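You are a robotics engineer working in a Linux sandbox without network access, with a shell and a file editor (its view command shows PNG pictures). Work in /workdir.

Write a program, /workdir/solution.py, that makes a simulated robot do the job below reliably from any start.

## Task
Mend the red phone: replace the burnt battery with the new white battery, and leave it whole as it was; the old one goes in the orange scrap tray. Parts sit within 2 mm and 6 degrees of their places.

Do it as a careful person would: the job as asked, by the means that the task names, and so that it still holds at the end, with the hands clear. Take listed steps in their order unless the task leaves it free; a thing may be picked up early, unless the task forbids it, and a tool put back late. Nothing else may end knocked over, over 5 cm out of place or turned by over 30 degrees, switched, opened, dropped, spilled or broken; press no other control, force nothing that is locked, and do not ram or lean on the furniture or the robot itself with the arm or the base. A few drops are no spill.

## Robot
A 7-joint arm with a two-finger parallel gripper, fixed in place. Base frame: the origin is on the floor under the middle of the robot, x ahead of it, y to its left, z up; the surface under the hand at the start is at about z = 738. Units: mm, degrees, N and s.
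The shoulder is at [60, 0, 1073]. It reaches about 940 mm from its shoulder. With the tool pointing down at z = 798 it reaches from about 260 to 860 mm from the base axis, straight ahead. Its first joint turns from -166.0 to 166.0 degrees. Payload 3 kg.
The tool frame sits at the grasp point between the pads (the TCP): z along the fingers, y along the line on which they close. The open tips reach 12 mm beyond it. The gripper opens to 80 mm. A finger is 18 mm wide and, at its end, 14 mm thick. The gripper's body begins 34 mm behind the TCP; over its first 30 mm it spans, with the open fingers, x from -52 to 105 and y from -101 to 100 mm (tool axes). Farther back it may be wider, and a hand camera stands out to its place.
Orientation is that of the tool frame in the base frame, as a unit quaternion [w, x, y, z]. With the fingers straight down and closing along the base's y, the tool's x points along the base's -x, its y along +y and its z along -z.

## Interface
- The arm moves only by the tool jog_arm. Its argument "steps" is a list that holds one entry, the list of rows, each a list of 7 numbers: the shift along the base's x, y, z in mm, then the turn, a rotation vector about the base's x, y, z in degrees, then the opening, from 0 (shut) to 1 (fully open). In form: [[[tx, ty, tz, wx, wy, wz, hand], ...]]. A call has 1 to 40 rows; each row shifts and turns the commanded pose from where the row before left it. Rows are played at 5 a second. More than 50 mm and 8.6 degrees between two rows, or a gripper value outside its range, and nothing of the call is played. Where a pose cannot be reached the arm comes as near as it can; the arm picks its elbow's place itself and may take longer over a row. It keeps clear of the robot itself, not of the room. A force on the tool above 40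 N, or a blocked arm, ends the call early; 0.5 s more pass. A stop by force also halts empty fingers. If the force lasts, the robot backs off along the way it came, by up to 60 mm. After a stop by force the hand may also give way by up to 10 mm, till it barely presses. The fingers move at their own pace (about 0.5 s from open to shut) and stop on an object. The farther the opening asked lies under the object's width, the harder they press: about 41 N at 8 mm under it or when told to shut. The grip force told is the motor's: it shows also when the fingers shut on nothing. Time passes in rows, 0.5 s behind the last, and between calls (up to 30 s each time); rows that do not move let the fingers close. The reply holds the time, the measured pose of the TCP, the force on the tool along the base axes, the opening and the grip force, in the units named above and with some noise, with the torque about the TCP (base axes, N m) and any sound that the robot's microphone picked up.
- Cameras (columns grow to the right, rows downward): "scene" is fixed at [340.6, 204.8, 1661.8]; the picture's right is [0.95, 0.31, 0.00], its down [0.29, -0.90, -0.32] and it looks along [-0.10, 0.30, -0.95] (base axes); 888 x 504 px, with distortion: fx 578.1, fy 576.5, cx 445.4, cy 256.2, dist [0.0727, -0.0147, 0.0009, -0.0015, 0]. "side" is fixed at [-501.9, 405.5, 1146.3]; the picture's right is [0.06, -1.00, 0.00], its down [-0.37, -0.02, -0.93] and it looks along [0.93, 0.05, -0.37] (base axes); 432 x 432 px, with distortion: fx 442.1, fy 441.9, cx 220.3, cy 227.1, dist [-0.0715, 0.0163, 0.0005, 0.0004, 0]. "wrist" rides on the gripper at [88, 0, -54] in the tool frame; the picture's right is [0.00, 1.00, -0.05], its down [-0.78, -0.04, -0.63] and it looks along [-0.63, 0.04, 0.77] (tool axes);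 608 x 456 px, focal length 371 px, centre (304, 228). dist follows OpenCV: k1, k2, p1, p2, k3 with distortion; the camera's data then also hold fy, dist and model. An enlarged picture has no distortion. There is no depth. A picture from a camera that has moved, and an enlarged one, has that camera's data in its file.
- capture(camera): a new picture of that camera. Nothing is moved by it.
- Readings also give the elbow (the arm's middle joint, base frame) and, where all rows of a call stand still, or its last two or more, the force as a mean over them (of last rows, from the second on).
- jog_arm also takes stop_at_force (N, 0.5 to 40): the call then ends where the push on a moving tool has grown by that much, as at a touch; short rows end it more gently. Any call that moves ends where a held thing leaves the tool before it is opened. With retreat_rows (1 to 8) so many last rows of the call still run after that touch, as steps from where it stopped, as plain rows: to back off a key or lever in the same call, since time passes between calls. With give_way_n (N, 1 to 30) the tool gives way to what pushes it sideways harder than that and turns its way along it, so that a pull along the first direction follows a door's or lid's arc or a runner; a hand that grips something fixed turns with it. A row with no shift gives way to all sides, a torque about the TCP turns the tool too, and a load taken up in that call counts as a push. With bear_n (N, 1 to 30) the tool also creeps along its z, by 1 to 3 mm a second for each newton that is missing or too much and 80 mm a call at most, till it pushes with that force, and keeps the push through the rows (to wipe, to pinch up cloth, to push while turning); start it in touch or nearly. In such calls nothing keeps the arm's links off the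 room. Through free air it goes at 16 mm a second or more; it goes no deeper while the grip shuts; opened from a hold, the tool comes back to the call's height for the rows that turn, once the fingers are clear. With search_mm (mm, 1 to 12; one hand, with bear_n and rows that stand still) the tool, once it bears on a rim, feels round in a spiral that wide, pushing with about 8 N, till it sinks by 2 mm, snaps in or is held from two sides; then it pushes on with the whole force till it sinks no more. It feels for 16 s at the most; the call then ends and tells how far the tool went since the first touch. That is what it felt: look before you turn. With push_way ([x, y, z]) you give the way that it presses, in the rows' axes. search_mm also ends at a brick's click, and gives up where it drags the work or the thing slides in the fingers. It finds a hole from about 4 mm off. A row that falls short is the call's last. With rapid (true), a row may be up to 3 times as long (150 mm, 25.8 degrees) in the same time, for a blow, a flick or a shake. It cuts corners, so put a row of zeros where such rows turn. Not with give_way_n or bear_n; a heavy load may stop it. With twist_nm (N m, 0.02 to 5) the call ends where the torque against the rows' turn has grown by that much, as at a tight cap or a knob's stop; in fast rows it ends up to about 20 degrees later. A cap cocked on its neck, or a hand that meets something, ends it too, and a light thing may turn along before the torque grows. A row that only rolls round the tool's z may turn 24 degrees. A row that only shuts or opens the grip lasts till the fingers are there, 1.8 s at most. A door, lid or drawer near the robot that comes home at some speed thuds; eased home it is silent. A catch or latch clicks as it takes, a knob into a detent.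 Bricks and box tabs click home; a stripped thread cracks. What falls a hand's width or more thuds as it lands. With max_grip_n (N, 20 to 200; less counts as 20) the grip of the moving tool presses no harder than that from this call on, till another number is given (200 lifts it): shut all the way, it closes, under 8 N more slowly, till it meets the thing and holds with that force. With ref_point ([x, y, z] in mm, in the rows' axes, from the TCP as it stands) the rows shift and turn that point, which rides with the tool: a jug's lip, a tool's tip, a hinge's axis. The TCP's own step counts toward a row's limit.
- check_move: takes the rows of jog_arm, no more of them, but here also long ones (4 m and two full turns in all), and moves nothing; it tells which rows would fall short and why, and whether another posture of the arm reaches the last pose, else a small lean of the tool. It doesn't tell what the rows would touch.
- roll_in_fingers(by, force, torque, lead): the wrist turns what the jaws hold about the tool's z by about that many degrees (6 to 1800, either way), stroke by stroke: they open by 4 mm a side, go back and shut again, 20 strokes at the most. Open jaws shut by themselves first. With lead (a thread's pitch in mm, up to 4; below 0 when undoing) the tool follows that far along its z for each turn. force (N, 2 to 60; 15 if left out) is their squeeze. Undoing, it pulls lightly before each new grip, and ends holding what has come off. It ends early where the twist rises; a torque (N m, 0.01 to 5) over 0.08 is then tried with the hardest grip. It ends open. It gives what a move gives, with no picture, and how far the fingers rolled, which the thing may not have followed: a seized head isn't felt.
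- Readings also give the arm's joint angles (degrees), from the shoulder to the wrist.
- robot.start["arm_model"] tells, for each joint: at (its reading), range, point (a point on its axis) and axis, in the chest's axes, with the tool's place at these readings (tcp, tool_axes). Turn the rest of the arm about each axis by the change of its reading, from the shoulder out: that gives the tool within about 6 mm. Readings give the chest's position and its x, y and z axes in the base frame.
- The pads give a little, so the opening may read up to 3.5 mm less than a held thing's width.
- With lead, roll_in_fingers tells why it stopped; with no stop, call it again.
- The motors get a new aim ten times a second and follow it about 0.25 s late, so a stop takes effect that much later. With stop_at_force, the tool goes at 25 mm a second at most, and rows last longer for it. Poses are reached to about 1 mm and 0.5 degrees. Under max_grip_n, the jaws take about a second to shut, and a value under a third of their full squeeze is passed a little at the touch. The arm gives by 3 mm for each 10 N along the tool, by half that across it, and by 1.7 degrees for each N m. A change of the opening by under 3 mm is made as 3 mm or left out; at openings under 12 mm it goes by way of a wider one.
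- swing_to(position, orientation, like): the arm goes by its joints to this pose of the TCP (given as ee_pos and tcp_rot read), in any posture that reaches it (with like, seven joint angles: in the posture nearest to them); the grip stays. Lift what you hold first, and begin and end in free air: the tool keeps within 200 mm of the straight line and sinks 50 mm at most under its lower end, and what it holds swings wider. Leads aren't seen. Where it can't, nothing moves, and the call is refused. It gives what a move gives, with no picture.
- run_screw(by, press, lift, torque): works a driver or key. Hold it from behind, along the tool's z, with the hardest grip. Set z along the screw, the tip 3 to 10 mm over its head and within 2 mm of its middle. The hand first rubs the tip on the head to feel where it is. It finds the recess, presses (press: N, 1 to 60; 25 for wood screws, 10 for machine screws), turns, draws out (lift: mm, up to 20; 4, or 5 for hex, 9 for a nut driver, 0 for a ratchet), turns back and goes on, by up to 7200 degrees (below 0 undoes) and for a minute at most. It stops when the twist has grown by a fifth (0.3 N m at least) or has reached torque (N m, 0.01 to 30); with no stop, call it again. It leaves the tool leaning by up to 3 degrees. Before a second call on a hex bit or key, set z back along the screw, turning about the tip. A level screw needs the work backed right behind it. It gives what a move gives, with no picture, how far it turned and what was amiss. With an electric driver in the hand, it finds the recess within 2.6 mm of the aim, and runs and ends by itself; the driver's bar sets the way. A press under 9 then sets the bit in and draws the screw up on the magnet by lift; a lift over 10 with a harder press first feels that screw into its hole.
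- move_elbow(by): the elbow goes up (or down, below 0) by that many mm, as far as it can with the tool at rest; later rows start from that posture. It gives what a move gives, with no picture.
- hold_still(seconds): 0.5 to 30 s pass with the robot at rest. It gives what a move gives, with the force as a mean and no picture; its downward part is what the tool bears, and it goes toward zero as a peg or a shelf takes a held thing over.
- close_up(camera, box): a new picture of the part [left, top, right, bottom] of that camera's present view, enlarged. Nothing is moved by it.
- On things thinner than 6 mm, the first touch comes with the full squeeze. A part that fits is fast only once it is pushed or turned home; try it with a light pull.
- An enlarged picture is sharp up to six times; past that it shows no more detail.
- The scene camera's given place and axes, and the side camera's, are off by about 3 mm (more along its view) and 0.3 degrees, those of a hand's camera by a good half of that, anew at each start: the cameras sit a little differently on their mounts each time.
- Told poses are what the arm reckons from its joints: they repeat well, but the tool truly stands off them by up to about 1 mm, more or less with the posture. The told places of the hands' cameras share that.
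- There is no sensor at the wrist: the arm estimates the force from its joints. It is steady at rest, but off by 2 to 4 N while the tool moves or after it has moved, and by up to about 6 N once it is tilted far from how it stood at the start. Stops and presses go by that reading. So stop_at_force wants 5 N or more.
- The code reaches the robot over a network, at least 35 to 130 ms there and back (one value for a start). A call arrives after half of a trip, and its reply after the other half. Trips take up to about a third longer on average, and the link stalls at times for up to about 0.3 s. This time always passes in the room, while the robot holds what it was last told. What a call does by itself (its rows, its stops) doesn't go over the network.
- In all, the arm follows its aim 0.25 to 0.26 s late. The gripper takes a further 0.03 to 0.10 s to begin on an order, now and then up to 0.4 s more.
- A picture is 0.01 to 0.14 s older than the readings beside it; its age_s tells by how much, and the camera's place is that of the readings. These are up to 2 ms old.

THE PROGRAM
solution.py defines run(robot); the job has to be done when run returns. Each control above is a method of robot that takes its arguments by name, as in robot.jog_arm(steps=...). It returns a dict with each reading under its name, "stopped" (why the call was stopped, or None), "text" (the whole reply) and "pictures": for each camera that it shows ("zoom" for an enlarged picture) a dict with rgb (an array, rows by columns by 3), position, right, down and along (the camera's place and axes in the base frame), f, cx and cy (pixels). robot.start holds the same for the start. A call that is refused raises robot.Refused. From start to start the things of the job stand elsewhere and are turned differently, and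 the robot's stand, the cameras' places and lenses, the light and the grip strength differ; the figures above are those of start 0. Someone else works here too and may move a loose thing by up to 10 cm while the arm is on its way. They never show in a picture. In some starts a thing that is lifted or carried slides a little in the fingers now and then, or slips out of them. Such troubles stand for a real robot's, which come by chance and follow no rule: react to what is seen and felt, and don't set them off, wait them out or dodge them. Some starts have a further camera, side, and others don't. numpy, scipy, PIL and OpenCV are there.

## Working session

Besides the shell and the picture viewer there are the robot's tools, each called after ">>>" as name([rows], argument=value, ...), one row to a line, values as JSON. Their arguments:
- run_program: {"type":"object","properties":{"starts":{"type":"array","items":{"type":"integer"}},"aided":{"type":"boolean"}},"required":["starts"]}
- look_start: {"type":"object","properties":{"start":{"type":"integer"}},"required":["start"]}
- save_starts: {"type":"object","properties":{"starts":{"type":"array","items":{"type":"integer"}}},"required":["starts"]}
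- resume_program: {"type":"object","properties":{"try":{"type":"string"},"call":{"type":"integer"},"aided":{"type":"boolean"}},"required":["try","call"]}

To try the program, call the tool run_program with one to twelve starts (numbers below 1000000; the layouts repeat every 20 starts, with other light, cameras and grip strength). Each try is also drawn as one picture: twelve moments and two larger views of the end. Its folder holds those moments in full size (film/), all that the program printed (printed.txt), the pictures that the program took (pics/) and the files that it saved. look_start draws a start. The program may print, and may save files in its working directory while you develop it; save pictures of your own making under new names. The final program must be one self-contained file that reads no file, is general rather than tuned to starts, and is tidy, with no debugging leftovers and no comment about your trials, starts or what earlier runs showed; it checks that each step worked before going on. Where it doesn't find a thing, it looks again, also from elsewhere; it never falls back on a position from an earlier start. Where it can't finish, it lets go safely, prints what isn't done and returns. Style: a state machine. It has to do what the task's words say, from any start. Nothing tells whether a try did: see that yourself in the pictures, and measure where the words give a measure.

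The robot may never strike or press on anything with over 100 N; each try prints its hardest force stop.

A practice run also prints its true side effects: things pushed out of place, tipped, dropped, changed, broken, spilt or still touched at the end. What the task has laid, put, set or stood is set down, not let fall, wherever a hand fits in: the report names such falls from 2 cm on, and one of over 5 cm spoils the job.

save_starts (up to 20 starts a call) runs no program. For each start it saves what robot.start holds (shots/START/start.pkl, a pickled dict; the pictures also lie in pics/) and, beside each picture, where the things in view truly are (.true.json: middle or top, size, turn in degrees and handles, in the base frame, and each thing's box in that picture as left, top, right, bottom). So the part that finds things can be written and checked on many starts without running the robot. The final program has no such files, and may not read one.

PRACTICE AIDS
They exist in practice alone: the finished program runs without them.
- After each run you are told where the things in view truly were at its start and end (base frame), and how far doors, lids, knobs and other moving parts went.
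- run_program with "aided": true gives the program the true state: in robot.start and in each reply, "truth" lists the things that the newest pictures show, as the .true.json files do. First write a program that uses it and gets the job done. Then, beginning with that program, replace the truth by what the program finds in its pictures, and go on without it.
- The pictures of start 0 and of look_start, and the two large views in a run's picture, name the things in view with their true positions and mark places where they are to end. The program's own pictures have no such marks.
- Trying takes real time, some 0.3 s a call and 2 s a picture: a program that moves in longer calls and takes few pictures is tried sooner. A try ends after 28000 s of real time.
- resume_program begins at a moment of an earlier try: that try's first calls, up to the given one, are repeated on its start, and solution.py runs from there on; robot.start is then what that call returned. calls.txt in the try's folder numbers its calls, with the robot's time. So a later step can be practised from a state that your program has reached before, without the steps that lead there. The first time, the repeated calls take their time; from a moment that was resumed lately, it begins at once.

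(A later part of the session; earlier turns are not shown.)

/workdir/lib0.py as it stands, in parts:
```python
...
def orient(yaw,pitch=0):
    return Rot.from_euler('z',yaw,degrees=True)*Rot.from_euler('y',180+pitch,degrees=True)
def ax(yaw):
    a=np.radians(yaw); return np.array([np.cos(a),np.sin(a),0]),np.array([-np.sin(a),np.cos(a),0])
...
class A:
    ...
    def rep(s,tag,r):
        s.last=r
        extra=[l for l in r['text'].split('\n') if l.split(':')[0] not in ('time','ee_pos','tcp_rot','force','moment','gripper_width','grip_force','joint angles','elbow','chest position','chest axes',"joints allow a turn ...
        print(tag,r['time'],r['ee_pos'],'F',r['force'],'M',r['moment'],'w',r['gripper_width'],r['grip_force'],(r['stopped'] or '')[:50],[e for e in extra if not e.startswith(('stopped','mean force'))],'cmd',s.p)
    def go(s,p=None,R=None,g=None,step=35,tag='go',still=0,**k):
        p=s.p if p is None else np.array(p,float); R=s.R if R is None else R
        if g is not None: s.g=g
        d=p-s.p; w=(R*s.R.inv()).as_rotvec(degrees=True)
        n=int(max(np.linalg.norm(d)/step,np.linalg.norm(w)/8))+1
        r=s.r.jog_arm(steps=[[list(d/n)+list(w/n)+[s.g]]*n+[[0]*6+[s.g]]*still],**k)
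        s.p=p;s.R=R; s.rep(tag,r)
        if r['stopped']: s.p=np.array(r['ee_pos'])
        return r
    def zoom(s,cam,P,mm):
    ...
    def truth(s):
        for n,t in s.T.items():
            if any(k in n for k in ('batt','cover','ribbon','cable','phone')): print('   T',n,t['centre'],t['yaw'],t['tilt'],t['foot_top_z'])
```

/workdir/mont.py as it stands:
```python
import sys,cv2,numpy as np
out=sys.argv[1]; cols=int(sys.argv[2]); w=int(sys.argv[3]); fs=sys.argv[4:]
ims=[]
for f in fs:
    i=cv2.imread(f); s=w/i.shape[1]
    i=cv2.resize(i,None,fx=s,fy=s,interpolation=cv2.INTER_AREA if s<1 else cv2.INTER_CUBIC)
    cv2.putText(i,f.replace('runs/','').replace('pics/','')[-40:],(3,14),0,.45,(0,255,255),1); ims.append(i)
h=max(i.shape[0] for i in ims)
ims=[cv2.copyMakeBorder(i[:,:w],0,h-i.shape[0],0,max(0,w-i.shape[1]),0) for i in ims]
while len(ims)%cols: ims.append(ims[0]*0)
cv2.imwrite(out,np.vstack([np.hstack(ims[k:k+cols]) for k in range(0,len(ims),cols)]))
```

>>> resume_program(try="005_start0", call=82, aided=true)

```text
start 0: the program ran to its end; ended at 91 s after 28 calls; force stops 1, the hardest at 52 N; side effects: none; picture: runs/007_start0/film.png
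truly, at the start (base frame, mm): white battery middle [88.0, 589.0, 751.0], turned 123.0 degrees; red back cover middle [272.0, 558.0, 766.0], turned -39.0 degrees; scrap top [388.0, 396.0, 742.0], turned -40.0 degrees; green parts mat middle [130.0, 639.0, 743.0], turned -40.0 degrees; red buzzer motor middle [-62.0, 711.0, 752.0], turned -21.0 degrees; camera module middle [-22.0, 770.0, 752.0], turned -21.0 degrees; orange scrap tray middle [388.0, 396.0, 752.0], turned -40.0 degrees; gold aerial block middle [28.0, 832.0, 751.0], turned -21.0 degrees
truly, at the end (base frame, mm): white battery middle [88.0, 589.0, 751.0], turned 123.0 degrees; orange ribbon link middle [275.0, 556.0, 767.0], turned -39.0 degrees; black inner cover middle [156.0, 669.0, 746.0], turned -39.0 degrees; red back cover middle [201.0, 723.0, 747.0], turned -39.0 degrees; burnt battery middle [275.0, 556.0, 765.0], turned -39.0 degrees; scrap top [388.0, 396.0, 742.0], turned -40.0 degrees; orange scrap tray middle [388.0, 396.0, 752.0], turned -40.0 degrees; green parts mat middle [130.0, 639.0, 743.0], turned -40.0 degrees; leaflet middle [472.0, 769.0, 867.0], turned -29.0 degrees; camera module middle [-22.0, 770.0, 752.0], turned -21.0 degrees; gold aerial block middle [28.0, 832.0, 751.0], turned -21.0 degrees; red buzzer motor middle [-62.0, 711.0, 752.0], turned -21.0 degrees
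0.2 [304.7, 531.1, 779.7] F [-0.9, -0.2, 0.3] M [-0.08, -0.37, 0.12] w 18.6 0.1  [] cmd [304.53 532.09 779.3 ]
down 71.4 [304.9, 531.3, 778.8] F [-0.8, -0.3, 0.7] M [0.02, -0.39, 0.14] w 18.6 0.0  [] cmd [304.53 532.09 778.7 ]
down 72.5 [304.6, 531.2, 778.2] F [-0.8, -0.4, 1.4] M [0.01, -0.36, 0.11] w 18.6 0.1  [] cmd [304.53 532.09 778.1 ]
down 73.7 [304.6, 531.2, 778.1] F [-0.6, -0.2, 1.4] M [0.0, -0.34, 0.12] w 18.6 0.1  [] cmd [304.53 532.09 777.5 ]
down 74.8 [304.7, 531.3, 778.1] F [-0.9, -0.7, 3.0] M [-0.03, -0.34, 0.11] w 18.8 0.2  [] cmd [304.53 532.09 776.9 ]
down 76.0 [304.7, 531.3, 778.1] F [-1.3, -1.4, 5.3] M [-0.07, -0.33, 0.12] w 18.8 1.1  [] cmd [304.53 532.09 776.3 ]
grip 77.9 [305.0, 531.7, 778.1] F [0.7, -0.7, 4.7] M [-0.12, -0.27, 0.13] w 16.0 25.0  [] cmd [304.53 532.09 776.3 ]
lift 79.3 [305.0, 531.7, 778.1] F [1.8, 0.4, 2.5] M [0.01, -0.32, 0.13] w 16.0 24.9  [] cmd [304.53 532.09 777.3 ]
lift 80.5 [305.0, 531.7, 778.1] F [2.1, 1.3, 0.1] M [-0.01, -0.5, 0.07] w 16.0 24.8  [] cmd [304.53 532.09 778.3 ]
lift 81.6 [305.0, 531.7, 778.1] F [2.5, 2.3, -2.1] M [0.03, -0.49, 0.08] w 16.0 25.0  [] cmd [304.53 532.09 779.3 ]
lift 82.8 [305.0, 531.7, 778.1] F [3.0, 3.1, -4.5] M [0.1, -0.48, 0.09] w 16.0 24.3  [] cmd [304.53 532.09 780.3 ]
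lift 83.9 [305.0, 531.7, 778.1] F [3.5, 4.1, -6.5] M [0.09, -0.42, 0.11] w 16.0 24.6  [] cmd [304.53 532.09 781.3 ]
lift 85.1 [305.0, 531.7, 778.1] F [3.9, 5.0, -8.9] M [0.09, -0.35, 0.14] w 16.0 24.4  [] cmd [304.53 532.09 782.3 ]
lift 86.3 [305.0, 531.7, 778.1] F [4.3, 5.9, -11.2] M [0.1, -0.42, 0.13] w 16.0 24.7  [] cmd [304.53 532.09 783.3 ]
lift 87.4 [305.0, 531.7, 778.1] F [4.7, 6.8, -13.3] M [0.09, -0.37, 0.15] w 16.0 25.0  [] cmd [304.53 532.09 784.3 ]
lift 88.6 [305.0, 531.7, 778.1] F [5.1, 7.7, -15.5] M [0.07, -0.48, 0.1] w 16.0 24.3  [] cmd [304.53 532.09 785.3 ]
lift 89.7 [305.0, 531.7, 778.1] F [5.7, 8.7, -17.8] M [0.11, -0.42, 0.14] w 16.0 25.1  [] cmd [304.53 532.09 786.3 ]
go 90.6 [305.2, 531.6, 778.2] F [2.5, 5.4, -3.4] M [-0.09, -0.46, 0.08] w 16.0 24.3 stopped in row 1: the force on the tool passed its ['stops so far: 1, the hardest at 52 N'] cmd [304.53 532.09 816.3 ]
   T white battery [88.0, 589.0, 751.0] 123.0 0 [748.0, 753.0]
   T orange ribbon link [275.0, 556.0, 767.0] -39.0 0 [765.0, 768.0]
   T black inner cover [156.0, 669.0, 746.0] -39.0 0 [742.0, 749.0]
   T red back cover [201.0, 723.0, 747.0] -39.0 0 [742.0, 752.0]
   T burnt battery [275.0, 556.0, 765.0] -39.0 0 [762.0, 767.0]
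```

```bash
cd /workdir; P=runs/007_start0/pics; cut -c1-140 runs/007_start0/printed.txt | head -10; python3 mont.py pics/a.png 4 450 $(ls $P/*zoom.png | tail -4)
```

```text
go 67.1 [304.4, 531.1, 785.0] F [-1.0, 0.7, -1.3] M [-0.22, -0.3, -0.02] w 18.6 0.1  [] cmd [304.53 532.09 785.  ]
go 67.9 [304.7, 531.3, 780.8] F [-0.6, 0.0, 0.2] M [-0.12, -0.33, 0.09] w 18.6 0.1  [] cmd [304.53 532.09 780.5 ]
down 69.0 [304.7, 531.1, 779.7] F [-1.0, -0.1, 0.2] M [-0.09, -0.38, 0.13] w 18.6 0.0  [] cmd [304.53 532.09 779.9 ]
down 70.2 [304.7, 531.1, 779.7] F [-0.9, -0.2, 0.3] M [-0.08, -0.37, 0.12] w 18.6 0.1  [] cmd [304.53 532.09 779.3 ]
down 71.4 [304.9, 531.3, 778.8] F [-0.8, -0.3, 0.7] M [0.02, -0.39, 0.14] w 18.6 0.0  [] cmd [304.53 532.09 778.7 ]
down 72.5 [304.6, 531.2, 778.2] F [-0.8, -0.4, 1.4] M [0.01, -0.36, 0.11] w 18.6 0.1  [] cmd [304.53 532.09 778.1 ]
down 73.7 [304.6, 531.2, 778.1] F [-0.6, -0.2, 1.4] M [0.0, -0.34, 0.12] w 18.6 0.1  [] cmd [304.53 532.09 777.5 ]
down 74.8 [304.7, 531.3, 778.1] F [-0.9, -0.7, 3.0] M [-0.03, -0.34, 0.11] w 18.8 0.2  [] cmd [304.53 532.09 776.9 ]
down 76.0 [304.7, 531.3, 778.1] F [-1.3, -1.4, 5.3] M [-0.07, -0.33, 0.12] w 18.8 1.1  [] cmd [304.53 532.09 776.3 ]
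grip 77.9 [305.0, 531.7, 778.1] F [0.7, -0.7, 4.7] M [-0.12, -0.27, 0.13] w 16.0 25.0  [] cmd [304.53 532.09 776.3 ]
```

View /workdir/pics/a.png

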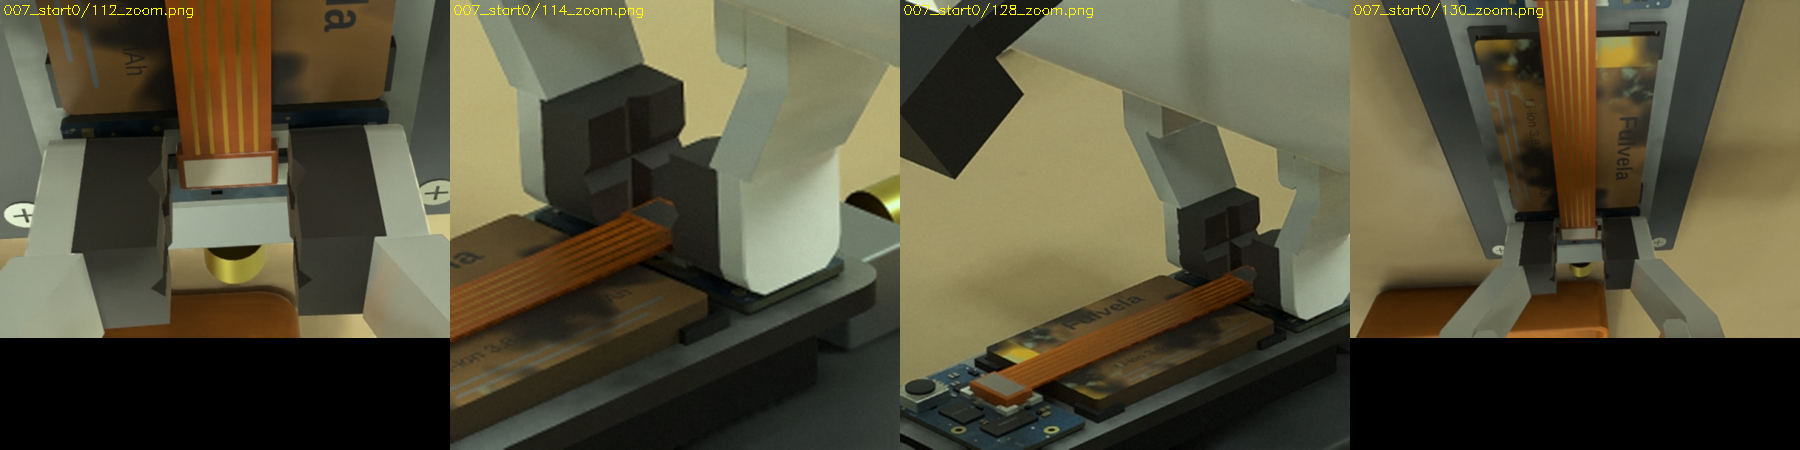

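```bash
cd /workdir; cat lib0.py > solution.py; cat >> solution.py <<'E'
def run(robot):
    a=A(robot); a.g=22/80
    c=np.array([275,556,0.]); u,v=ax(-39); R=orient(-39); a.p=c+Z*785; a.R=R
    m=np.array([130,639,0.]); mu,mv=ax(-40)
    c=c+u*37.5
    a.go(c+Z*785,g=19/80)
    a.go(c+Z*779.3)
    r=a.go(g=0,max_grip_n=30,tag='grip',still=2)
    a.zoom('wrist',c+Z*768,40)
    a.zoom('side',c+Z*768,60)
    if r['gripper_width']>14: return
    for i in range(10):
        r=a.go(a.p+Z*1,tag='lift',still=2)
        if r['ee_pos'][2]>783: break
    a.go(a.p+Z*30,stop_at_force=8)
    a.zoom('side',c-u*38+Z*795,100)
    a.zoom('wrist',a.p-u*30-Z*11,130)
    a.truth()
E
```

```text
(no output)
```

>>> resume_program(try="005_start0", call=82, aided=true)

```text
start 0: the program ran to its end; ended at 76 s after 15 calls; force stops 0; side effects: ph flex is still touched; picture: runs/008_start0/film.png
truly, at the start (base frame, mm): white battery middle [88.0, 589.0, 751.0], turned 123.0 degrees; red back cover middle [272.0, 558.0, 766.0], turned -39.0 degrees; scrap top [388.0, 396.0, 742.0], turned -40.0 degrees; green parts mat middle [130.0, 639.0, 743.0], turned -40.0 degrees; red buzzer motor middle [-62.0, 711.0, 752.0], turned -21.0 degrees; camera module middle [-22.0, 770.0, 752.0], turned -21.0 degrees; orange scrap tray middle [388.0, 396.0, 752.0], turned -40.0 degrees; gold aerial block middle [28.0, 832.0, 751.0], turned -21.0 degrees
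truly, at the end (base frame, mm): white battery middle [88.0, 589.0, 751.0], turned 123.0 degrees; orange ribbon link middle [274.0, 556.0, 802.0], turned -39.0 degrees; black inner cover middle [156.0, 669.0, 746.0], turned -39.0 degrees; red back cover middle [201.0, 723.0, 747.0], turned -39.0 degrees; burnt battery middle [275.0, 556.0, 765.0], turned -39.0 degrees; scrap top [388.0, 396.0, 742.0], turned -40.0 degrees; orange scrap tray middle [388.0, 396.0, 752.0], turned -40.0 degrees; green parts mat middle [130.0, 639.0, 743.0], turned -40.0 degrees; leaflet middle [472.0, 769.0, 867.0], turned -29.0 degrees; camera module middle [-22.0, 770.0, 752.0], turned -21.0 degrees; red buzzer motor middle [-62.0, 711.0, 752.0], turned -21.0 degrees; gold aerial block middle [28.0, 832.0, 751.0], turned -21.0 degrees
go 67.1 [304.0, 531.7, 784.9] F [-0.9, 0.9, -1.3] M [-0.21, -0.3, -0.01] w 18.6 0.2  [] cmd [304.14 532.4  785.  ]
go 67.9 [304.5, 532.0, 778.9] F [-0.4, -0.2, 0.5] M [-0.11, -0.35, 0.09] w 18.6 0.1  [] cmd [304.14 532.4  779.3 ]
grip 69.2 [304.7, 532.2, 779.3] F [-0.5, -0.3, 0.3] M [-0.13, -0.42, 0.05] w 12.0 23.9  [] cmd [304.14 532.4  779.3 ]
lift 70.6 [304.7, 532.2, 779.4] F [-0.7, -0.1, -2.2] M [-0.13, -0.43, 0.04] w 12.0 23.6  [] cmd [304.14 532.4  780.3 ]
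lift 71.8 [304.6, 532.3, 779.6] F [-0.6, 0.0, -5.5] M [-0.13, -0.41, 0.03] w 12.0 23.9  [] cmd [304.14 532.4  781.3 ]
lift 73.0 [304.6, 532.0, 782.6] F [-1.2, 0.2, -0.4] M [-0.12, -0.35, -0.09] w 12.0 24.1  ['heard: pop'] cmd [304.14 532.4  782.3 ]
lift 74.1 [304.5, 532.2, 783.6] F [-1.1, 0.1, -0.3] M [-0.08, -0.35, -0.22] w 12.0 23.7  [] cmd [304.14 532.4  783.3 ]
go 75.9 [304.2, 532.1, 813.7] F [0.2, -0.8, -0.6] M [0.08, -0.3, -0.11] w 12.0 23.9  [] cmd [304.14 532.4  813.3 ]
   T white battery [88.0, 589.0, 751.0] 123.0 0 [748.0, 753.0]
   T orange ribbon link [274.0, 556.0, 802.0] -39.0 1 [799.0, 804.0]
   T black inner cover [156.0, 669.0, 746.0] -39.0 0 [742.0, 749.0]
   T red back cover [201.0, 723.0, 747.0] -39.0 0 [742.0, 752.0]
   T burnt battery [275.0, 556.0, 765.0] -39.0 0 [762.0, 767.0]
```

```bash
cd /workdir; P=runs/008_start0/pics; python3 mont.py pics/a.png 4 450 $(ls $P/*zoom.png | tail -4)
```

```text
(no output)
```

View /workdir/pics/a.png

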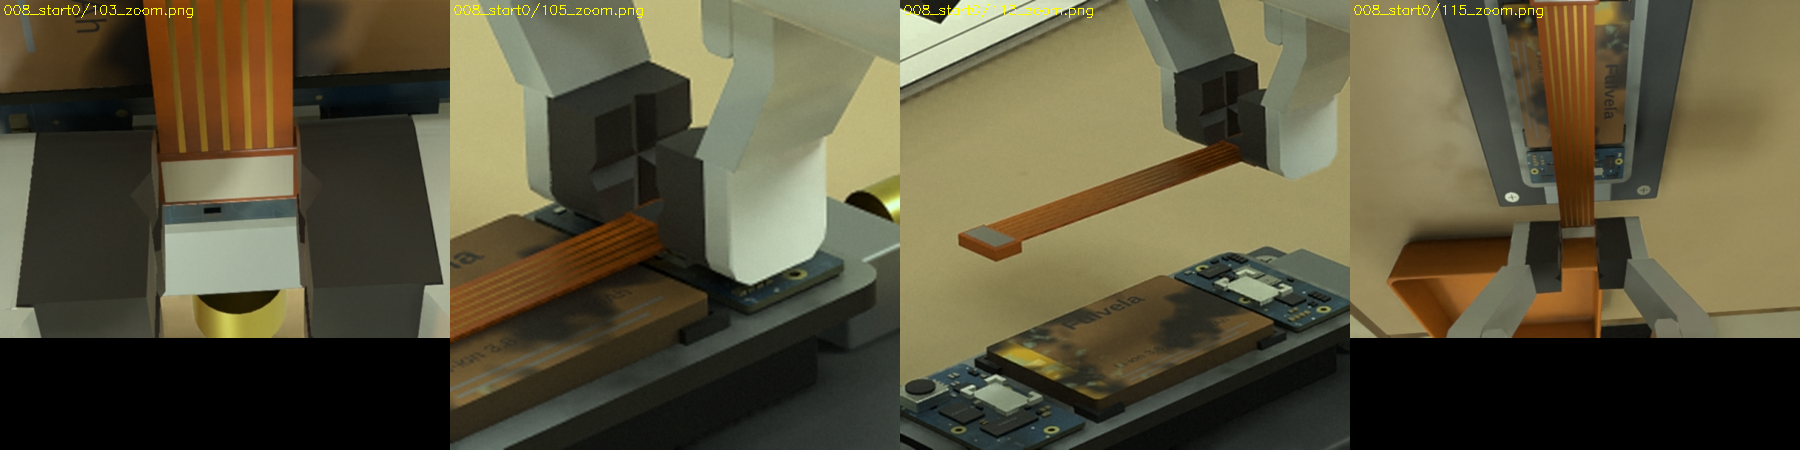

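```bash
cd /workdir; cat >> lib0.py <<'E'
    def meas(s):
        return np.array(s.last['ee_pos']),Rot.from_quat(np.roll(s.last['tcp_rot'],-1))
    def fine(s,p,R,n=6,tol=.2):
        s.go(p,R)
        for i in range(n):
            q,Q=s.meas(); e=p-q; w=(R*Q.inv()).as_rotvec(degrees=True)
            print('    err',e,w)
            if np.abs(e).max()<tol and np.abs(w).max()<.15: break
            s.quiet=True; s.go(s.p+e*.8,Rot.from_rotvec(w*.8,degrees=True)*s.R); s.quiet=False
E
sed -i 's/^        print(tag,r/        if not getattr(s,"quiet",0): print(tag,r/' lib0.py
cat lib0.py > solution.py; cat >> solution.py <<'E'
def run(robot):
    a=A(robot); a.g=0
    c=np.array([275,556,0.]); u,v=ax(-39); R=orient(-39); a.p=c+u*37.5+Z*813.3; a.R=R
    m=np.array([130,639,0.]); mu,mv=ax(-40)
    k=m-mv*120+u*37.5
    a.go(k+Z*800)
    a.go(k+Z*762)
    a.go(k+Z*750,stop_at_force=5,step=.5,tag='down')
    a.go(g=19/80,still=1)
    a.go(a.p+Z*50)
    a.go(c+Z*800,g=52/80)
    a.fine(c+Z*783,R)
    a.go(c+Z*770,stop_at_force=5,step=.5,tag='touch')
    a.fine(c+Z*776,R)
    a.go(g=0,max_grip_n=30,tag='grip',still=2)
    a.zoom('wrist',c+Z*767,90)
    a.zoom('side',c+Z*767,90)
    for i in range(10):
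        r=a.go(a.p+Z*1,tag='lift',still=2)
        if r['ee_pos'][2]>779: break
    a.go(a.p+Z*30,stop_at_force=8)
    a.go([388,396,800])
    a.go([388,396,765])
    a.go([388,396,745],stop_at_force=5,step=.5,tag='down')
    a.go(g=52/80,still=1)
    a.go(a.p+Z*70)
    a.go(c+Z*800+u*10,g=1)
    a.zoom('wrist',c+Z*767,120)
    a.zoom('scene',c+Z*767,150)
    a.truth()
E
```

```text
(no output)
```

>>> resume_program(try="008_start0", call=97, aided=true)

```text
start 0: the program crashed; ended at 114 s after 34 calls; force stops 0; side effects: ph dead is still touched; picture: runs/009_start0/film.png
truly, at the start (base frame, mm): white battery middle [88.0, 589.0, 751.0], turned 123.0 degrees; red back cover middle [272.0, 558.0, 766.0], turned -39.0 degrees; scrap top [388.0, 396.0, 742.0], turned -40.0 degrees; green parts mat middle [130.0, 639.0, 743.0], turned -40.0 degrees; red buzzer motor middle [-62.0, 711.0, 752.0], turned -21.0 degrees; camera module middle [-22.0, 770.0, 752.0], turned -21.0 degrees; orange scrap tray middle [388.0, 396.0, 752.0], turned -40.0 degrees; gold aerial block middle [28.0, 832.0, 751.0], turned -21.0 degrees
truly, at the end (base frame, mm): white battery middle [88.0, 589.0, 751.0], turned 123.0 degrees; orange ribbon link middle [53.0, 547.0, 743.0], turned -39.0 degrees; black inner cover middle [156.0, 669.0, 746.0], turned -39.0 degrees; red back cover middle [201.0, 723.0, 747.0], turned -39.0 degrees; burnt battery middle [388.0, 395.0, 754.0], turned -39.0 degrees; scrap top [388.0, 396.0, 742.0], turned -40.0 degrees; orange scrap tray middle [388.0, 396.0, 752.0], turned -40.0 degrees; green parts mat middle [130.0, 639.0, 743.0], turned -40.0 degrees; leaflet middle [472.0, 769.0, 867.0], turned -29.0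 degrees
03, 0.02] w 52.1 0.1  [] cmd [275. 556. 783.]
    err [-0.2 -0.4  0.6] [-0.07  0.15  0.15]
    err [ 0.7  0.  -0.6] [0.04 0.11 0.15]
    err [-0.2 -0.5  0.6] [0.04 0.11 0.15]
    err [-0.3 -0.3 -0.6] [ 0.14 -0.29 -0.36]
    err [ 0.4  0.2 -0.2] [-0.11  0.04  0.15]
    err [-0.4  0.3  0.6] [-0.11  0.04  0.15]
touch 97.7 [275.0, 556.4, 769.7] F [0.5, 0.7, 0.5] M [-0.08, -0.2, -0.02] w 52.1 0.4  [] cmd [275. 556. 770.]
go 98.5 [274.9, 556.1, 775.9] F [-0.4, 0.5, -1.2] M [-0.07, -0.38, -0.23] w 52.1 0.1  [] cmd [275. 556. 776.]
    err [ 0.1 -0.1  0.1] [-0.11  0.04  0.15]
    err [ 0.  -0.2  0.2] [-0.07  0.15  0.15]
    err [ 0.  -0.1  0.2] [-0.07  0.15  0.15]
    err [-0.1  0.1 -0.7] [ 0.14 -0.29 -0.32]
    err [0.3 0.6 0.5] [-0.07  0.15  0.26]
    err [0.3 0.5 0.3] [-0.11  0.04  0.26]
grip 104.6 [275.2, 556.5, 776.4] F [0.0, 0.1, -0.6] M [-0.05, -0.17, -0.13] w 38.0 24.6  [] cmd [275.48 556.64 776.48]
lift 106.0 [275.2, 556.4, 776.4] F [0.0, 0.1, -0.7] M [-0.04, -0.17, -0.14] w 38.0 23.7  [] cmd [275.48 556.64 777.48]
lift 107.1 [275.2, 556.2, 777.9] F [0.0, 0.1, -1.0] M [-0.06, -0.17, -0.13] w 38.0 23.8  [] cmd [275.48 556.64 778.48]
lift 108.3 [275.2, 556.4, 778.6] F [-0.1, 0.1, -1.0] M [-0.1, -0.26, -0.16] w 38.0 24.9  [] cmd [275.48 556.64 779.48]
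lift 109.5 [275.2, 556.1, 779.7] F [-0.1, 0.1, -1.3] M [-0.05, -0.22, -0.16] w 38.0 24.3  [] cmd [275.48 556.64 780.48]
go 111.2 [275.0, 556.2, 810.3] F [0.3, 0.4, -0.8] M [-0.04, -0.17, -0.19] w 38.0 24.5  [] cmd [275.48 556.64 810.48]
go 113.0 [388.3, 395.7, 800.3] F [-0.3, 1.0, -0.9] M [-0.22, -0.16, -0.14] w 38.0 24.9  [] cmd [388. 396. 800.]
go 114.0 [388.0, 395.5, 764.7] F [0.6, 0.1, -0.1] M [-0.06, -0.09, 0.13] w 38.0 24.6  [] cmd [388. 396. 765.]
Traceback (most recent call last):
  File "solution.py", line 75, in run
    a.go([388,396,745],stop_at_force=5,step=.5,tag='down')
    ~~~~^^^^^^^^^^^^^^^^^^^^^^^^^^^^^^^^^^^^^^^^^^^^^^^^^^
  File "solution.py", line 25, in go
    r=s.r.jog_arm(steps=[[list(d/n)+list(w/n)+[s.g]]*n+[[0]*6+[s.g]]*still],**k)
Refused: the rows must be a list of 1 to 40 entries
```

```bash
cd /workdir; P=runs/009_start0/pics; head -22 runs/009_start0/printed.txt | cut -c1-130; python3 mont.py pics/a.png 2 700 $(ls $P/*zoom.png | tail -4)
```

```text
go 78.0 [82.1, 522.0, 800.1] F [0.1, 0.5, -0.3] M [-0.07, -0.16, -0.1] w 12.0 23.9  [] cmd [ 82.01 523.48 800.  ]
go 79.0 [82.5, 522.6, 762.2] F [0.1, 0.9, 0.6] M [-0.13, -0.27, 0.0] w 12.0 23.4  [] cmd [ 82.01 523.48 762.  ]
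down 82.6 [82.5, 522.6, 755.8] F [-0.4, -0.4, 1.4] M [0.04, -0.3, 0.12] w 12.0 24.5 stopped in row 15: the force on the tool chang
go 83.7 [82.5, 522.6, 755.8] F [-0.4, 0.0, 1.0] M [0.03, -0.3, 0.12] w 19.0 0.0  [] cmd [ 82.5 522.6 755.8]
go 84.7 [81.8, 522.8, 805.6] F [-0.4, 0.3, -0.9] M [-0.09, -0.18, -0.16] w 19.0 0.0  [] cmd [ 82.5 522.6 805.8]
go 86.4 [274.9, 556.6, 799.8] F [0.4, 0.2, -0.9] M [-0.11, -0.17, -0.14] w 52.1 0.2  [] cmd [275. 556. 800.]
go 87.2 [275.2, 556.4, 782.4] F [0.9, 1.3, 0.0] M [-0.18, -0.03, 0.02] w 52.1 0.1  [] cmd [275. 556. 783.]
    err [-0.2 -0.4  0.6] [-0.07  0.15  0.15]
    err [ 0.7  0.  -0.6] [0.04 0.11 0.15]
    err [-0.2 -0.5  0.6] [0.04 0.11 0.15]
    err [-0.3 -0.3 -0.6] [ 0.14 -0.29 -0.36]
    err [ 0.4  0.2 -0.2] [-0.11  0.04  0.15]
    err [-0.4  0.3  0.6] [-0.11  0.04  0.15]
touch 97.7 [275.0, 556.4, 769.7] F [0.5, 0.7, 0.5] M [-0.08, -0.2, -0.02] w 52.1 0.4  [] cmd [275. 556. 770.]
go 98.5 [274.9, 556.1, 775.9] F [-0.4, 0.5, -1.2] M [-0.07, -0.38, -0.23] w 52.1 0.1  [] cmd [275. 556. 776.]
    err [ 0.1 -0.1  0.1] [-0.11  0.04  0.15]
    err [ 0.  -0.2  0.2] [-0.07  0.15  0.15]
    err [ 0.  -0.1  0.2] [-0.07  0.15  0.15]
    err [-0.1  0.1 -0.7] [ 0.14 -0.29 -0.32]
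    err [0.3 0.6 0.5] [-0.07  0.15  0.26]
    err [0.3 0.5 0.3] [-0.11  0.04  0.26]
grip 104.6 [275.2, 556.5, 776.4] F [0.0, 0.1, -0.6] M [-0.05, -0.17, -0.13] w 38.0 24.6  [] cmd [275.48 556.64 776.48]
```

View /workdir/pics/a.png

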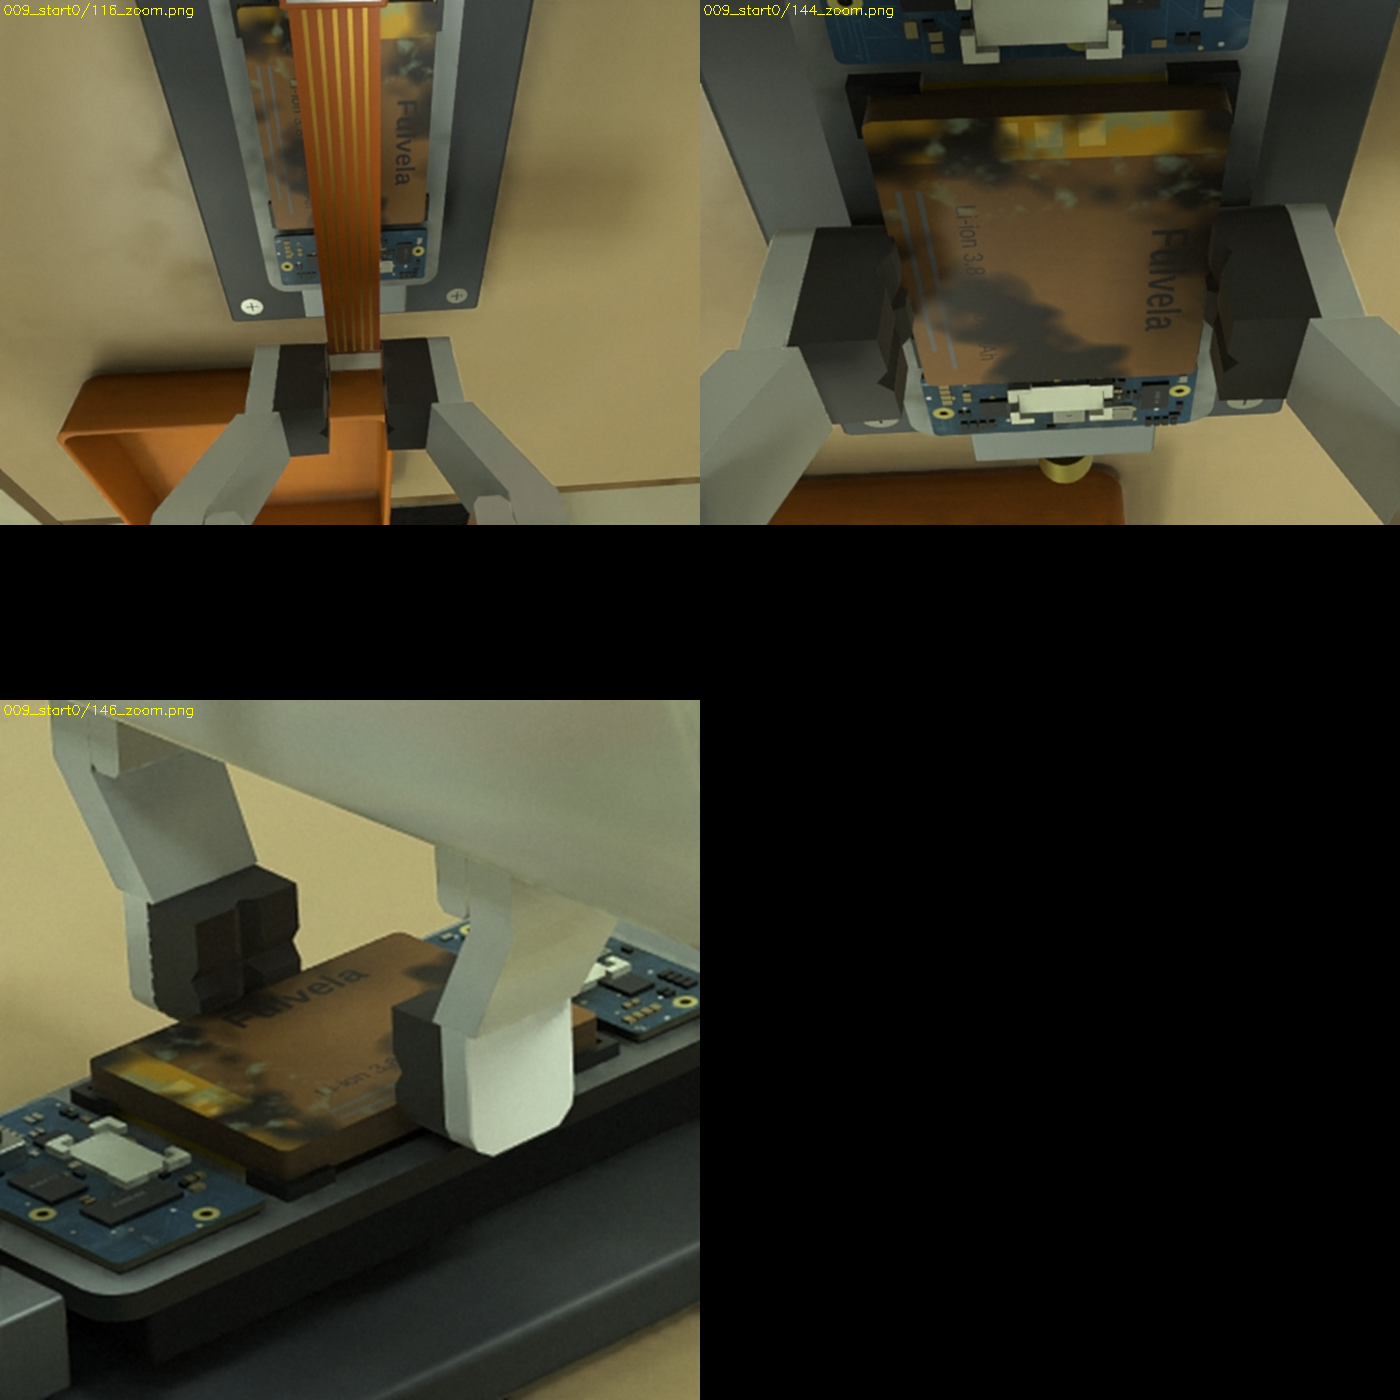

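```bash
cd /workdir; sed -i 's|n=int(max(np.linalg.norm(d)/step,np.linalg.norm(w)/8))+1|n=min(40-still,int(max(np.linalg.norm(d)/step,np.linalg.norm(w)/8))+1)|' lib0.py; tail -1 runs/009_start0/calls.txt
cat lib0.py > solution.py; cat >> solution.py <<'E'
def run(robot):
    a=A(robot); a.g=0
    c=np.array([275,556,0.]); u,v=ax(-39); R=orient(-39); a.p=np.array([388,396,765.]); a.R=R
    a.go([388,396,748],stop_at_force=5,step=.5,tag='down')
    a.go(g=52/80,still=1)
    a.go(a.p+Z*70)
    a.go(c+Z*800+u*10,g=1)
    a.zoom('wrist',c+Z*767,120)
    a.quiet=True
    for i in range(12):
        r=a.go(a.p+[.2,0,0]); print('x',a.p,r['ee_pos'])
    for i in range(12):
        r=a.go(a.p-[.2,0,0]); print('x',a.p,r['ee_pos'])
    for i in range(14):
        r=a.go(R=orient(-39+.1*i)); print('yaw',round(-39+.1*i,1),(a.meas()[1]*R.inv()).as_rotvec(degrees=True),r['ee_pos'])
    a.quiet=False
    b=np.array([88,589,0.])
    a.go(b+Z*820,orient(123))
    a.zoom('scene',c+Z*767,150)
    a.go(b+Z*762,g=52/80)
    a.go(g=0,max_grip_n=30,tag='grip',still=2)
    a.go(b+Z*820)
    a.go(c+Z*820,R)
    a.go(c+Z*783,R)
    a.zoom('wrist',c+Z*770,90)
    a.truth()
E
```

```text
130 114.0 s jog_arm
```

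>>> resume_program(try="009_start0", call=130, aided=true)

```text
start 0: the program ran to its end; ended at 167 s after 54 calls; force stops 0; side effects: ph battery is still touched; picture: runs/010_start0/film.png
truly, at the start (base frame, mm): white battery middle [88.0, 589.0, 751.0], turned 123.0 degrees; red back cover middle [272.0, 558.0, 766.0], turned -39.0 degrees; scrap top [388.0, 396.0, 742.0], turned -40.0 degrees; green parts mat middle [130.0, 639.0, 743.0], turned -40.0 degrees; red buzzer motor middle [-62.0, 711.0, 752.0], turned -21.0 degrees; camera module middle [-22.0, 770.0, 752.0], turned -21.0 degrees; orange scrap tray middle [388.0, 396.0, 752.0], turned -40.0 degrees; gold aerial block middle [28.0, 832.0, 751.0], turned -21.0 degrees
truly, at the end (base frame, mm): white battery middle [275.0, 556.0, 772.0], turned -39.0 degrees; orange ribbon link middle [53.0, 547.0, 743.0], turned -39.0 degrees; black inner cover middle [156.0, 670.0, 746.0], turned -39.0 degrees; red back cover middle [201.0, 723.0, 747.0], turned -39.0 degrees; burnt battery middle [391.0, 400.0, 744.0], turned -38.0 degrees; scrap top [393.0, 401.0, 742.0], turned -39.0 degrees; green parts mat middle [130.0, 639.0, 743.0], turned -40.0 degrees; orange scrap tray middle [393.0, 401.0, 752.0], turned -39.0 degrees; leaflet middle [472.0, 769.0, 867.0], turned -29.0 degrees; camera module middle [-22.0, 770.0, 752.0], turned -21.0 degrees; gold aerial block middle [28.0, 832.0, 751.0], turned -21.0 degrees; red buzzer motor middle [-62.0, 711.0, 752.0], turned -21.0 degrees; blue parts mat middle [-47.0, 821.0, 743.0], turned -21.0 degrees; narrow blue board middle [38.0, 909.0, 750.0], turned -21.0 degrees; square shield can middle [-30.0, 855.0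, 750.0], turned -21.0 degrees
8, 799.9]
x [284.77 549.71 800.  ] [284.7, 550.0, 800.0]
x [284.97 549.71 800.  ] [284.7, 550.0, 799.9]
x [285.17 549.71 800.  ] [285.9, 550.4, 799.9]
x [284.97 549.71 800.  ] [285.8, 550.4, 799.9]
x [284.77 549.71 800.  ] [285.8, 550.4, 799.9]
x [284.57 549.71 800.  ] [284.6, 550.0, 799.9]
x [284.37 549.71 800.  ] [284.6, 550.0, 799.9]
x [284.17 549.71 800.  ] [284.6, 550.0, 799.8]
x [283.97 549.71 800.  ] [284.6, 550.0, 799.9]
x [283.77 549.71 800.  ] [284.6, 550.0, 799.8]
x [283.57 549.71 800.  ] [283.9, 549.8, 800.0]
x [283.37 549.71 800.  ] [283.9, 549.8, 800.0]
x [283.17 549.71 800.  ] [283.9, 549.8, 799.9]
x [282.97 549.71 800.  ] [283.9, 549.8, 800.0]
x [282.77 549.71 800.  ] [283.9, 549.8, 799.9]
yaw -39.0 [-0.1   0.4   0.36] [283.9, 549.8, 800.0]
yaw -38.9 [-0.1   0.4   0.36] [283.9, 549.8, 800.0]
yaw -38.8 [-0.1   0.4   0.36] [283.9, 549.8, 800.0]
yaw -38.7 [-0.1   0.4   0.36] [283.9, 549.8, 799.9]
yaw -38.6 [-0.14  0.29  0.93] [282.6, 549.2, 799.9]
yaw -38.5 [-0.14  0.29  0.93] [282.7, 549.3, 799.9]
yaw -38.4 [-0.14  0.29  0.93] [282.7, 549.3, 799.9]
yaw -38.3 [-0.14  0.29  0.93] [282.7, 549.3, 799.9]
yaw -38.2 [-0.14  0.29  0.93] [282.7, 549.3, 799.9]
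yaw -38.1 [-0.14  0.29  1.44] [282.7, 549.3, 799.9]
yaw -38.0 [-0.14  0.29  1.3 ] [282.7, 549.3, 800.0]
yaw -37.9 [-0.14  0.29  1.3 ] [282.7, 549.3, 799.9]
yaw -37.8 [-0.14  0.29  1.44] [282.7, 549.3, 799.9]
yaw -37.7 [-0.1  0.4  1.3] [282.7, 549.2, 799.9]
go 157.3 [88.0, 590.2, 820.9] F [2.0, -0.7, 0.0] M [0.13, 0.0, -0.01] w 80.0 0.1  [] cmd [ 88. 589. 820.]
go 158.5 [88.0, 590.0, 762.8] F [-0.1, -0.3, -1.2] M [0.01, -0.21, -0.13] w 52.1 0.1  [] cmd [ 88. 589. 762.]
grip 160.0 [87.8, 589.8, 762.9] F [-0.3, -0.3, -1.4] M [0.1, -0.23, -0.02] w 38.0 24.4  [] cmd [ 88. 589. 762.]
go 161.0 [87.4, 589.3, 820.8] F [0.2, 0.1, -1.4] M [-0.08, -0.12, -0.21] w 38.0 24.3  [] cmd [ 88. 589. 820.]
go 165.8 [274.6, 556.8, 820.8] F [-1.0, 0.2, -0.5] M [-0.15, -0.28, -0.02] w 38.0 24.4  [] cmd [275. 556. 820.]
go 166.7 [274.8, 556.4, 783.6] F [0.1, 1.2, 0.3] M [-0.19, -0.15, 0.21] w 38.0 23.9  [] cmd [275. 556. 783.]
   T white battery [275.0, 556.0, 772.0] -39.0 0 [770.0, 775.0]
   T orange ribbon link [53.0, 547.0, 743.0] -39.0 0 [742.0, 745.0]
   T black inner cover [156.0, 670.0, 746.0] -39.0 0 [742.0, 749.0]
   T red back cover [201.0, 723.0, 747.0] -39.0 0 [742.0, 752.0]
   T burnt battery [391.0, 400.0, 744.0] -38.0 0 [742.0, 747.0]
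   T white headphone jack [-135.0, 739.0, 752.0] -21.0 0 [749.0, 755.0]
```

```bash
cd /workdir; P=runs/010_start0/pics; head -32 runs/010_start0/printed.txt | cut -c1-100; python3 mont.py pics/a.png 3 600 $(ls $P/*zoom.png | tail -3)
```

```text
down 119.5 [387.9, 395.8, 754.8] F [0.7, 0.7, 0.4] M [-0.22, -0.08, 0.13] w 38.0 23.7 stopped in row
go 120.5 [387.9, 395.8, 754.8] F [1.2, 0.8, 0.3] M [-0.22, -0.06, 0.13] w 52.1 0.0  [] cmd [387.9 39
go 121.7 [387.8, 395.2, 824.7] F [0.4, -0.3, -1.1] M [-0.03, -0.12, -0.16] w 52.1 0.1  [] cmd [387.9
go 123.4 [282.7, 549.9, 799.4] F [0.1, 0.5, -0.7] M [0.02, -0.31, 0.13] w 80.0 0.0  [] cmd [282.77 5
x [282.97 549.71 800.  ] [283.7, 550.3, 800.0]
x [283.17 549.71 800.  ] [283.3, 550.1, 800.0]
x [283.37 549.71 800.  ] [283.3, 550.1, 800.0]
x [283.57 549.71 800.  ] [284.3, 550.4, 799.9]
x [283.77 549.71 800.  ] [284.3, 550.3, 800.0]
x [283.97 549.71 800.  ] [284.3, 550.3, 800.0]
x [284.17 549.71 800.  ] [284.3, 550.4, 800.0]
x [284.37 549.71 800.  ] [284.3, 550.3, 800.0]
x [284.57 549.71 800.  ] [285.0, 549.8, 799.9]
x [284.77 549.71 800.  ] [284.7, 550.0, 800.0]
x [284.97 549.71 800.  ] [284.7, 550.0, 799.9]
x [285.17 549.71 800.  ] [285.9, 550.4, 799.9]
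x [284.97 549.71 800.  ] [285.8, 550.4, 799.9]
x [284.77 549.71 800.  ] [285.8, 550.4, 799.9]
x [284.57 549.71 800.  ] [284.6, 550.0, 799.9]
x [284.37 549.71 800.  ] [284.6, 550.0, 799.9]
x [284.17 549.71 800.  ] [284.6, 550.0, 799.8]
x [283.97 549.71 800.  ] [284.6, 550.0, 799.9]
x [283.77 549.71 800.  ] [284.6, 550.0, 799.8]
x [283.57 549.71 800.  ] [283.9, 549.8, 800.0]
x [283.37 549.71 800.  ] [283.9, 549.8, 800.0]
x [283.17 549.71 800.  ] [283.9, 549.8, 799.9]
x [282.97 549.71 800.  ] [283.9, 549.8, 800.0]
x [282.77 549.71 800.  ] [283.9, 549.8, 799.9]
yaw -39.0 [-0.1   0.4   0.36] [283.9, 549.8, 800.0]
yaw -38.9 [-0.1   0.4   0.36] [283.9, 549.8, 800.0]
yaw -38.8 [-0.1   0.4   0.36] [283.9, 549.8, 800.0]
yaw -38.7 [-0.1   0.4   0.36] [283.9, 549.8, 799.9]
```

View /workdir/pics/a.png

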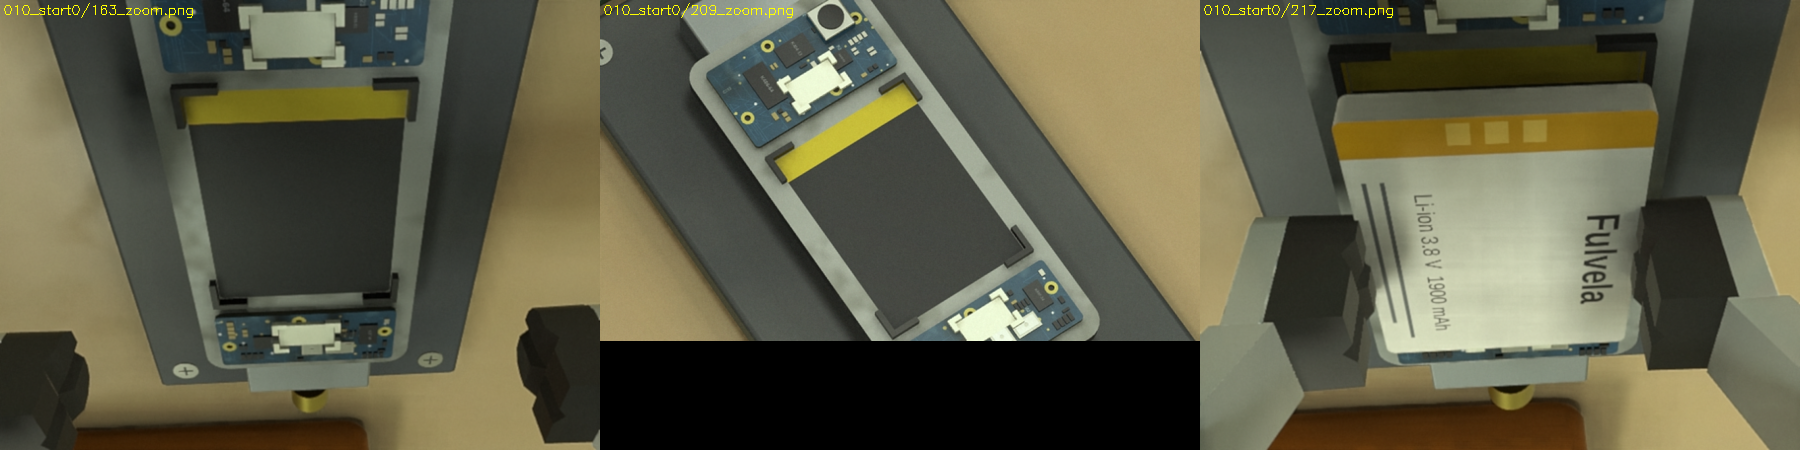

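```bash
cd /workdir; tail -1 runs/010_start0/calls.txt
cat >> lib0.py <<'E'
    def probe(a,c,u,v,R,zhi,zlo,offs):
        a.quiet=True
        for du,dv,dy in offs:
            p=c+u*du+v*dv
            r0=a.go(p+Z*zhi,Rot.from_euler('z',dy,degrees=True)*R)
            r=a.go(p+Z*zlo,step=1,still=2)
            l=lambda r:np.array([(r['ee_pos']-c)@u,(r['ee_pos']-c)@v,r['ee_pos'][2]]).round(1)
            print((du,dv,dy),l(r0),'->',l(r),'yaw %.1f'%(a.meas()[1]*R.inv()).as_rotvec(degrees=True)[2],r['force'],r['gripper_width'],r.get('heard'))
            r=a.go(p+Z*zhi,step=2)
            if r.get('heard') or r['force'][2]<-3: print('   up',l(r),r['force'],r.get('heard'),r['gripper_width'])
        a.quiet=False
E
cat lib0.py > solution.py; cat >> solution.py <<'E'
def run(robot):
    a=A(robot); a.g=0
    c=np.array([275,556,0.]); u,v=ax(-39); R=orient(-39); a.p=c+Z*783; a.R=R
    a.probe(c,u,v,R,781,773,[(0,0,0),(1,0,0),(2,0,0),(3,0,0),(-1,0,0),(-2,0,0),(0,1,0),(0,2,0),(0,-1,0),(0,-2,0),(0,0,2),(0,0,-2),(0,0,4),(0,0,0)])
    a.probe(c,u,v,R,781,767,[(0,0,0)])
    a.zoom('wrist',c+Z*770,90)
    a.truth()
E
```

```text
184 166.8 s close_up
```

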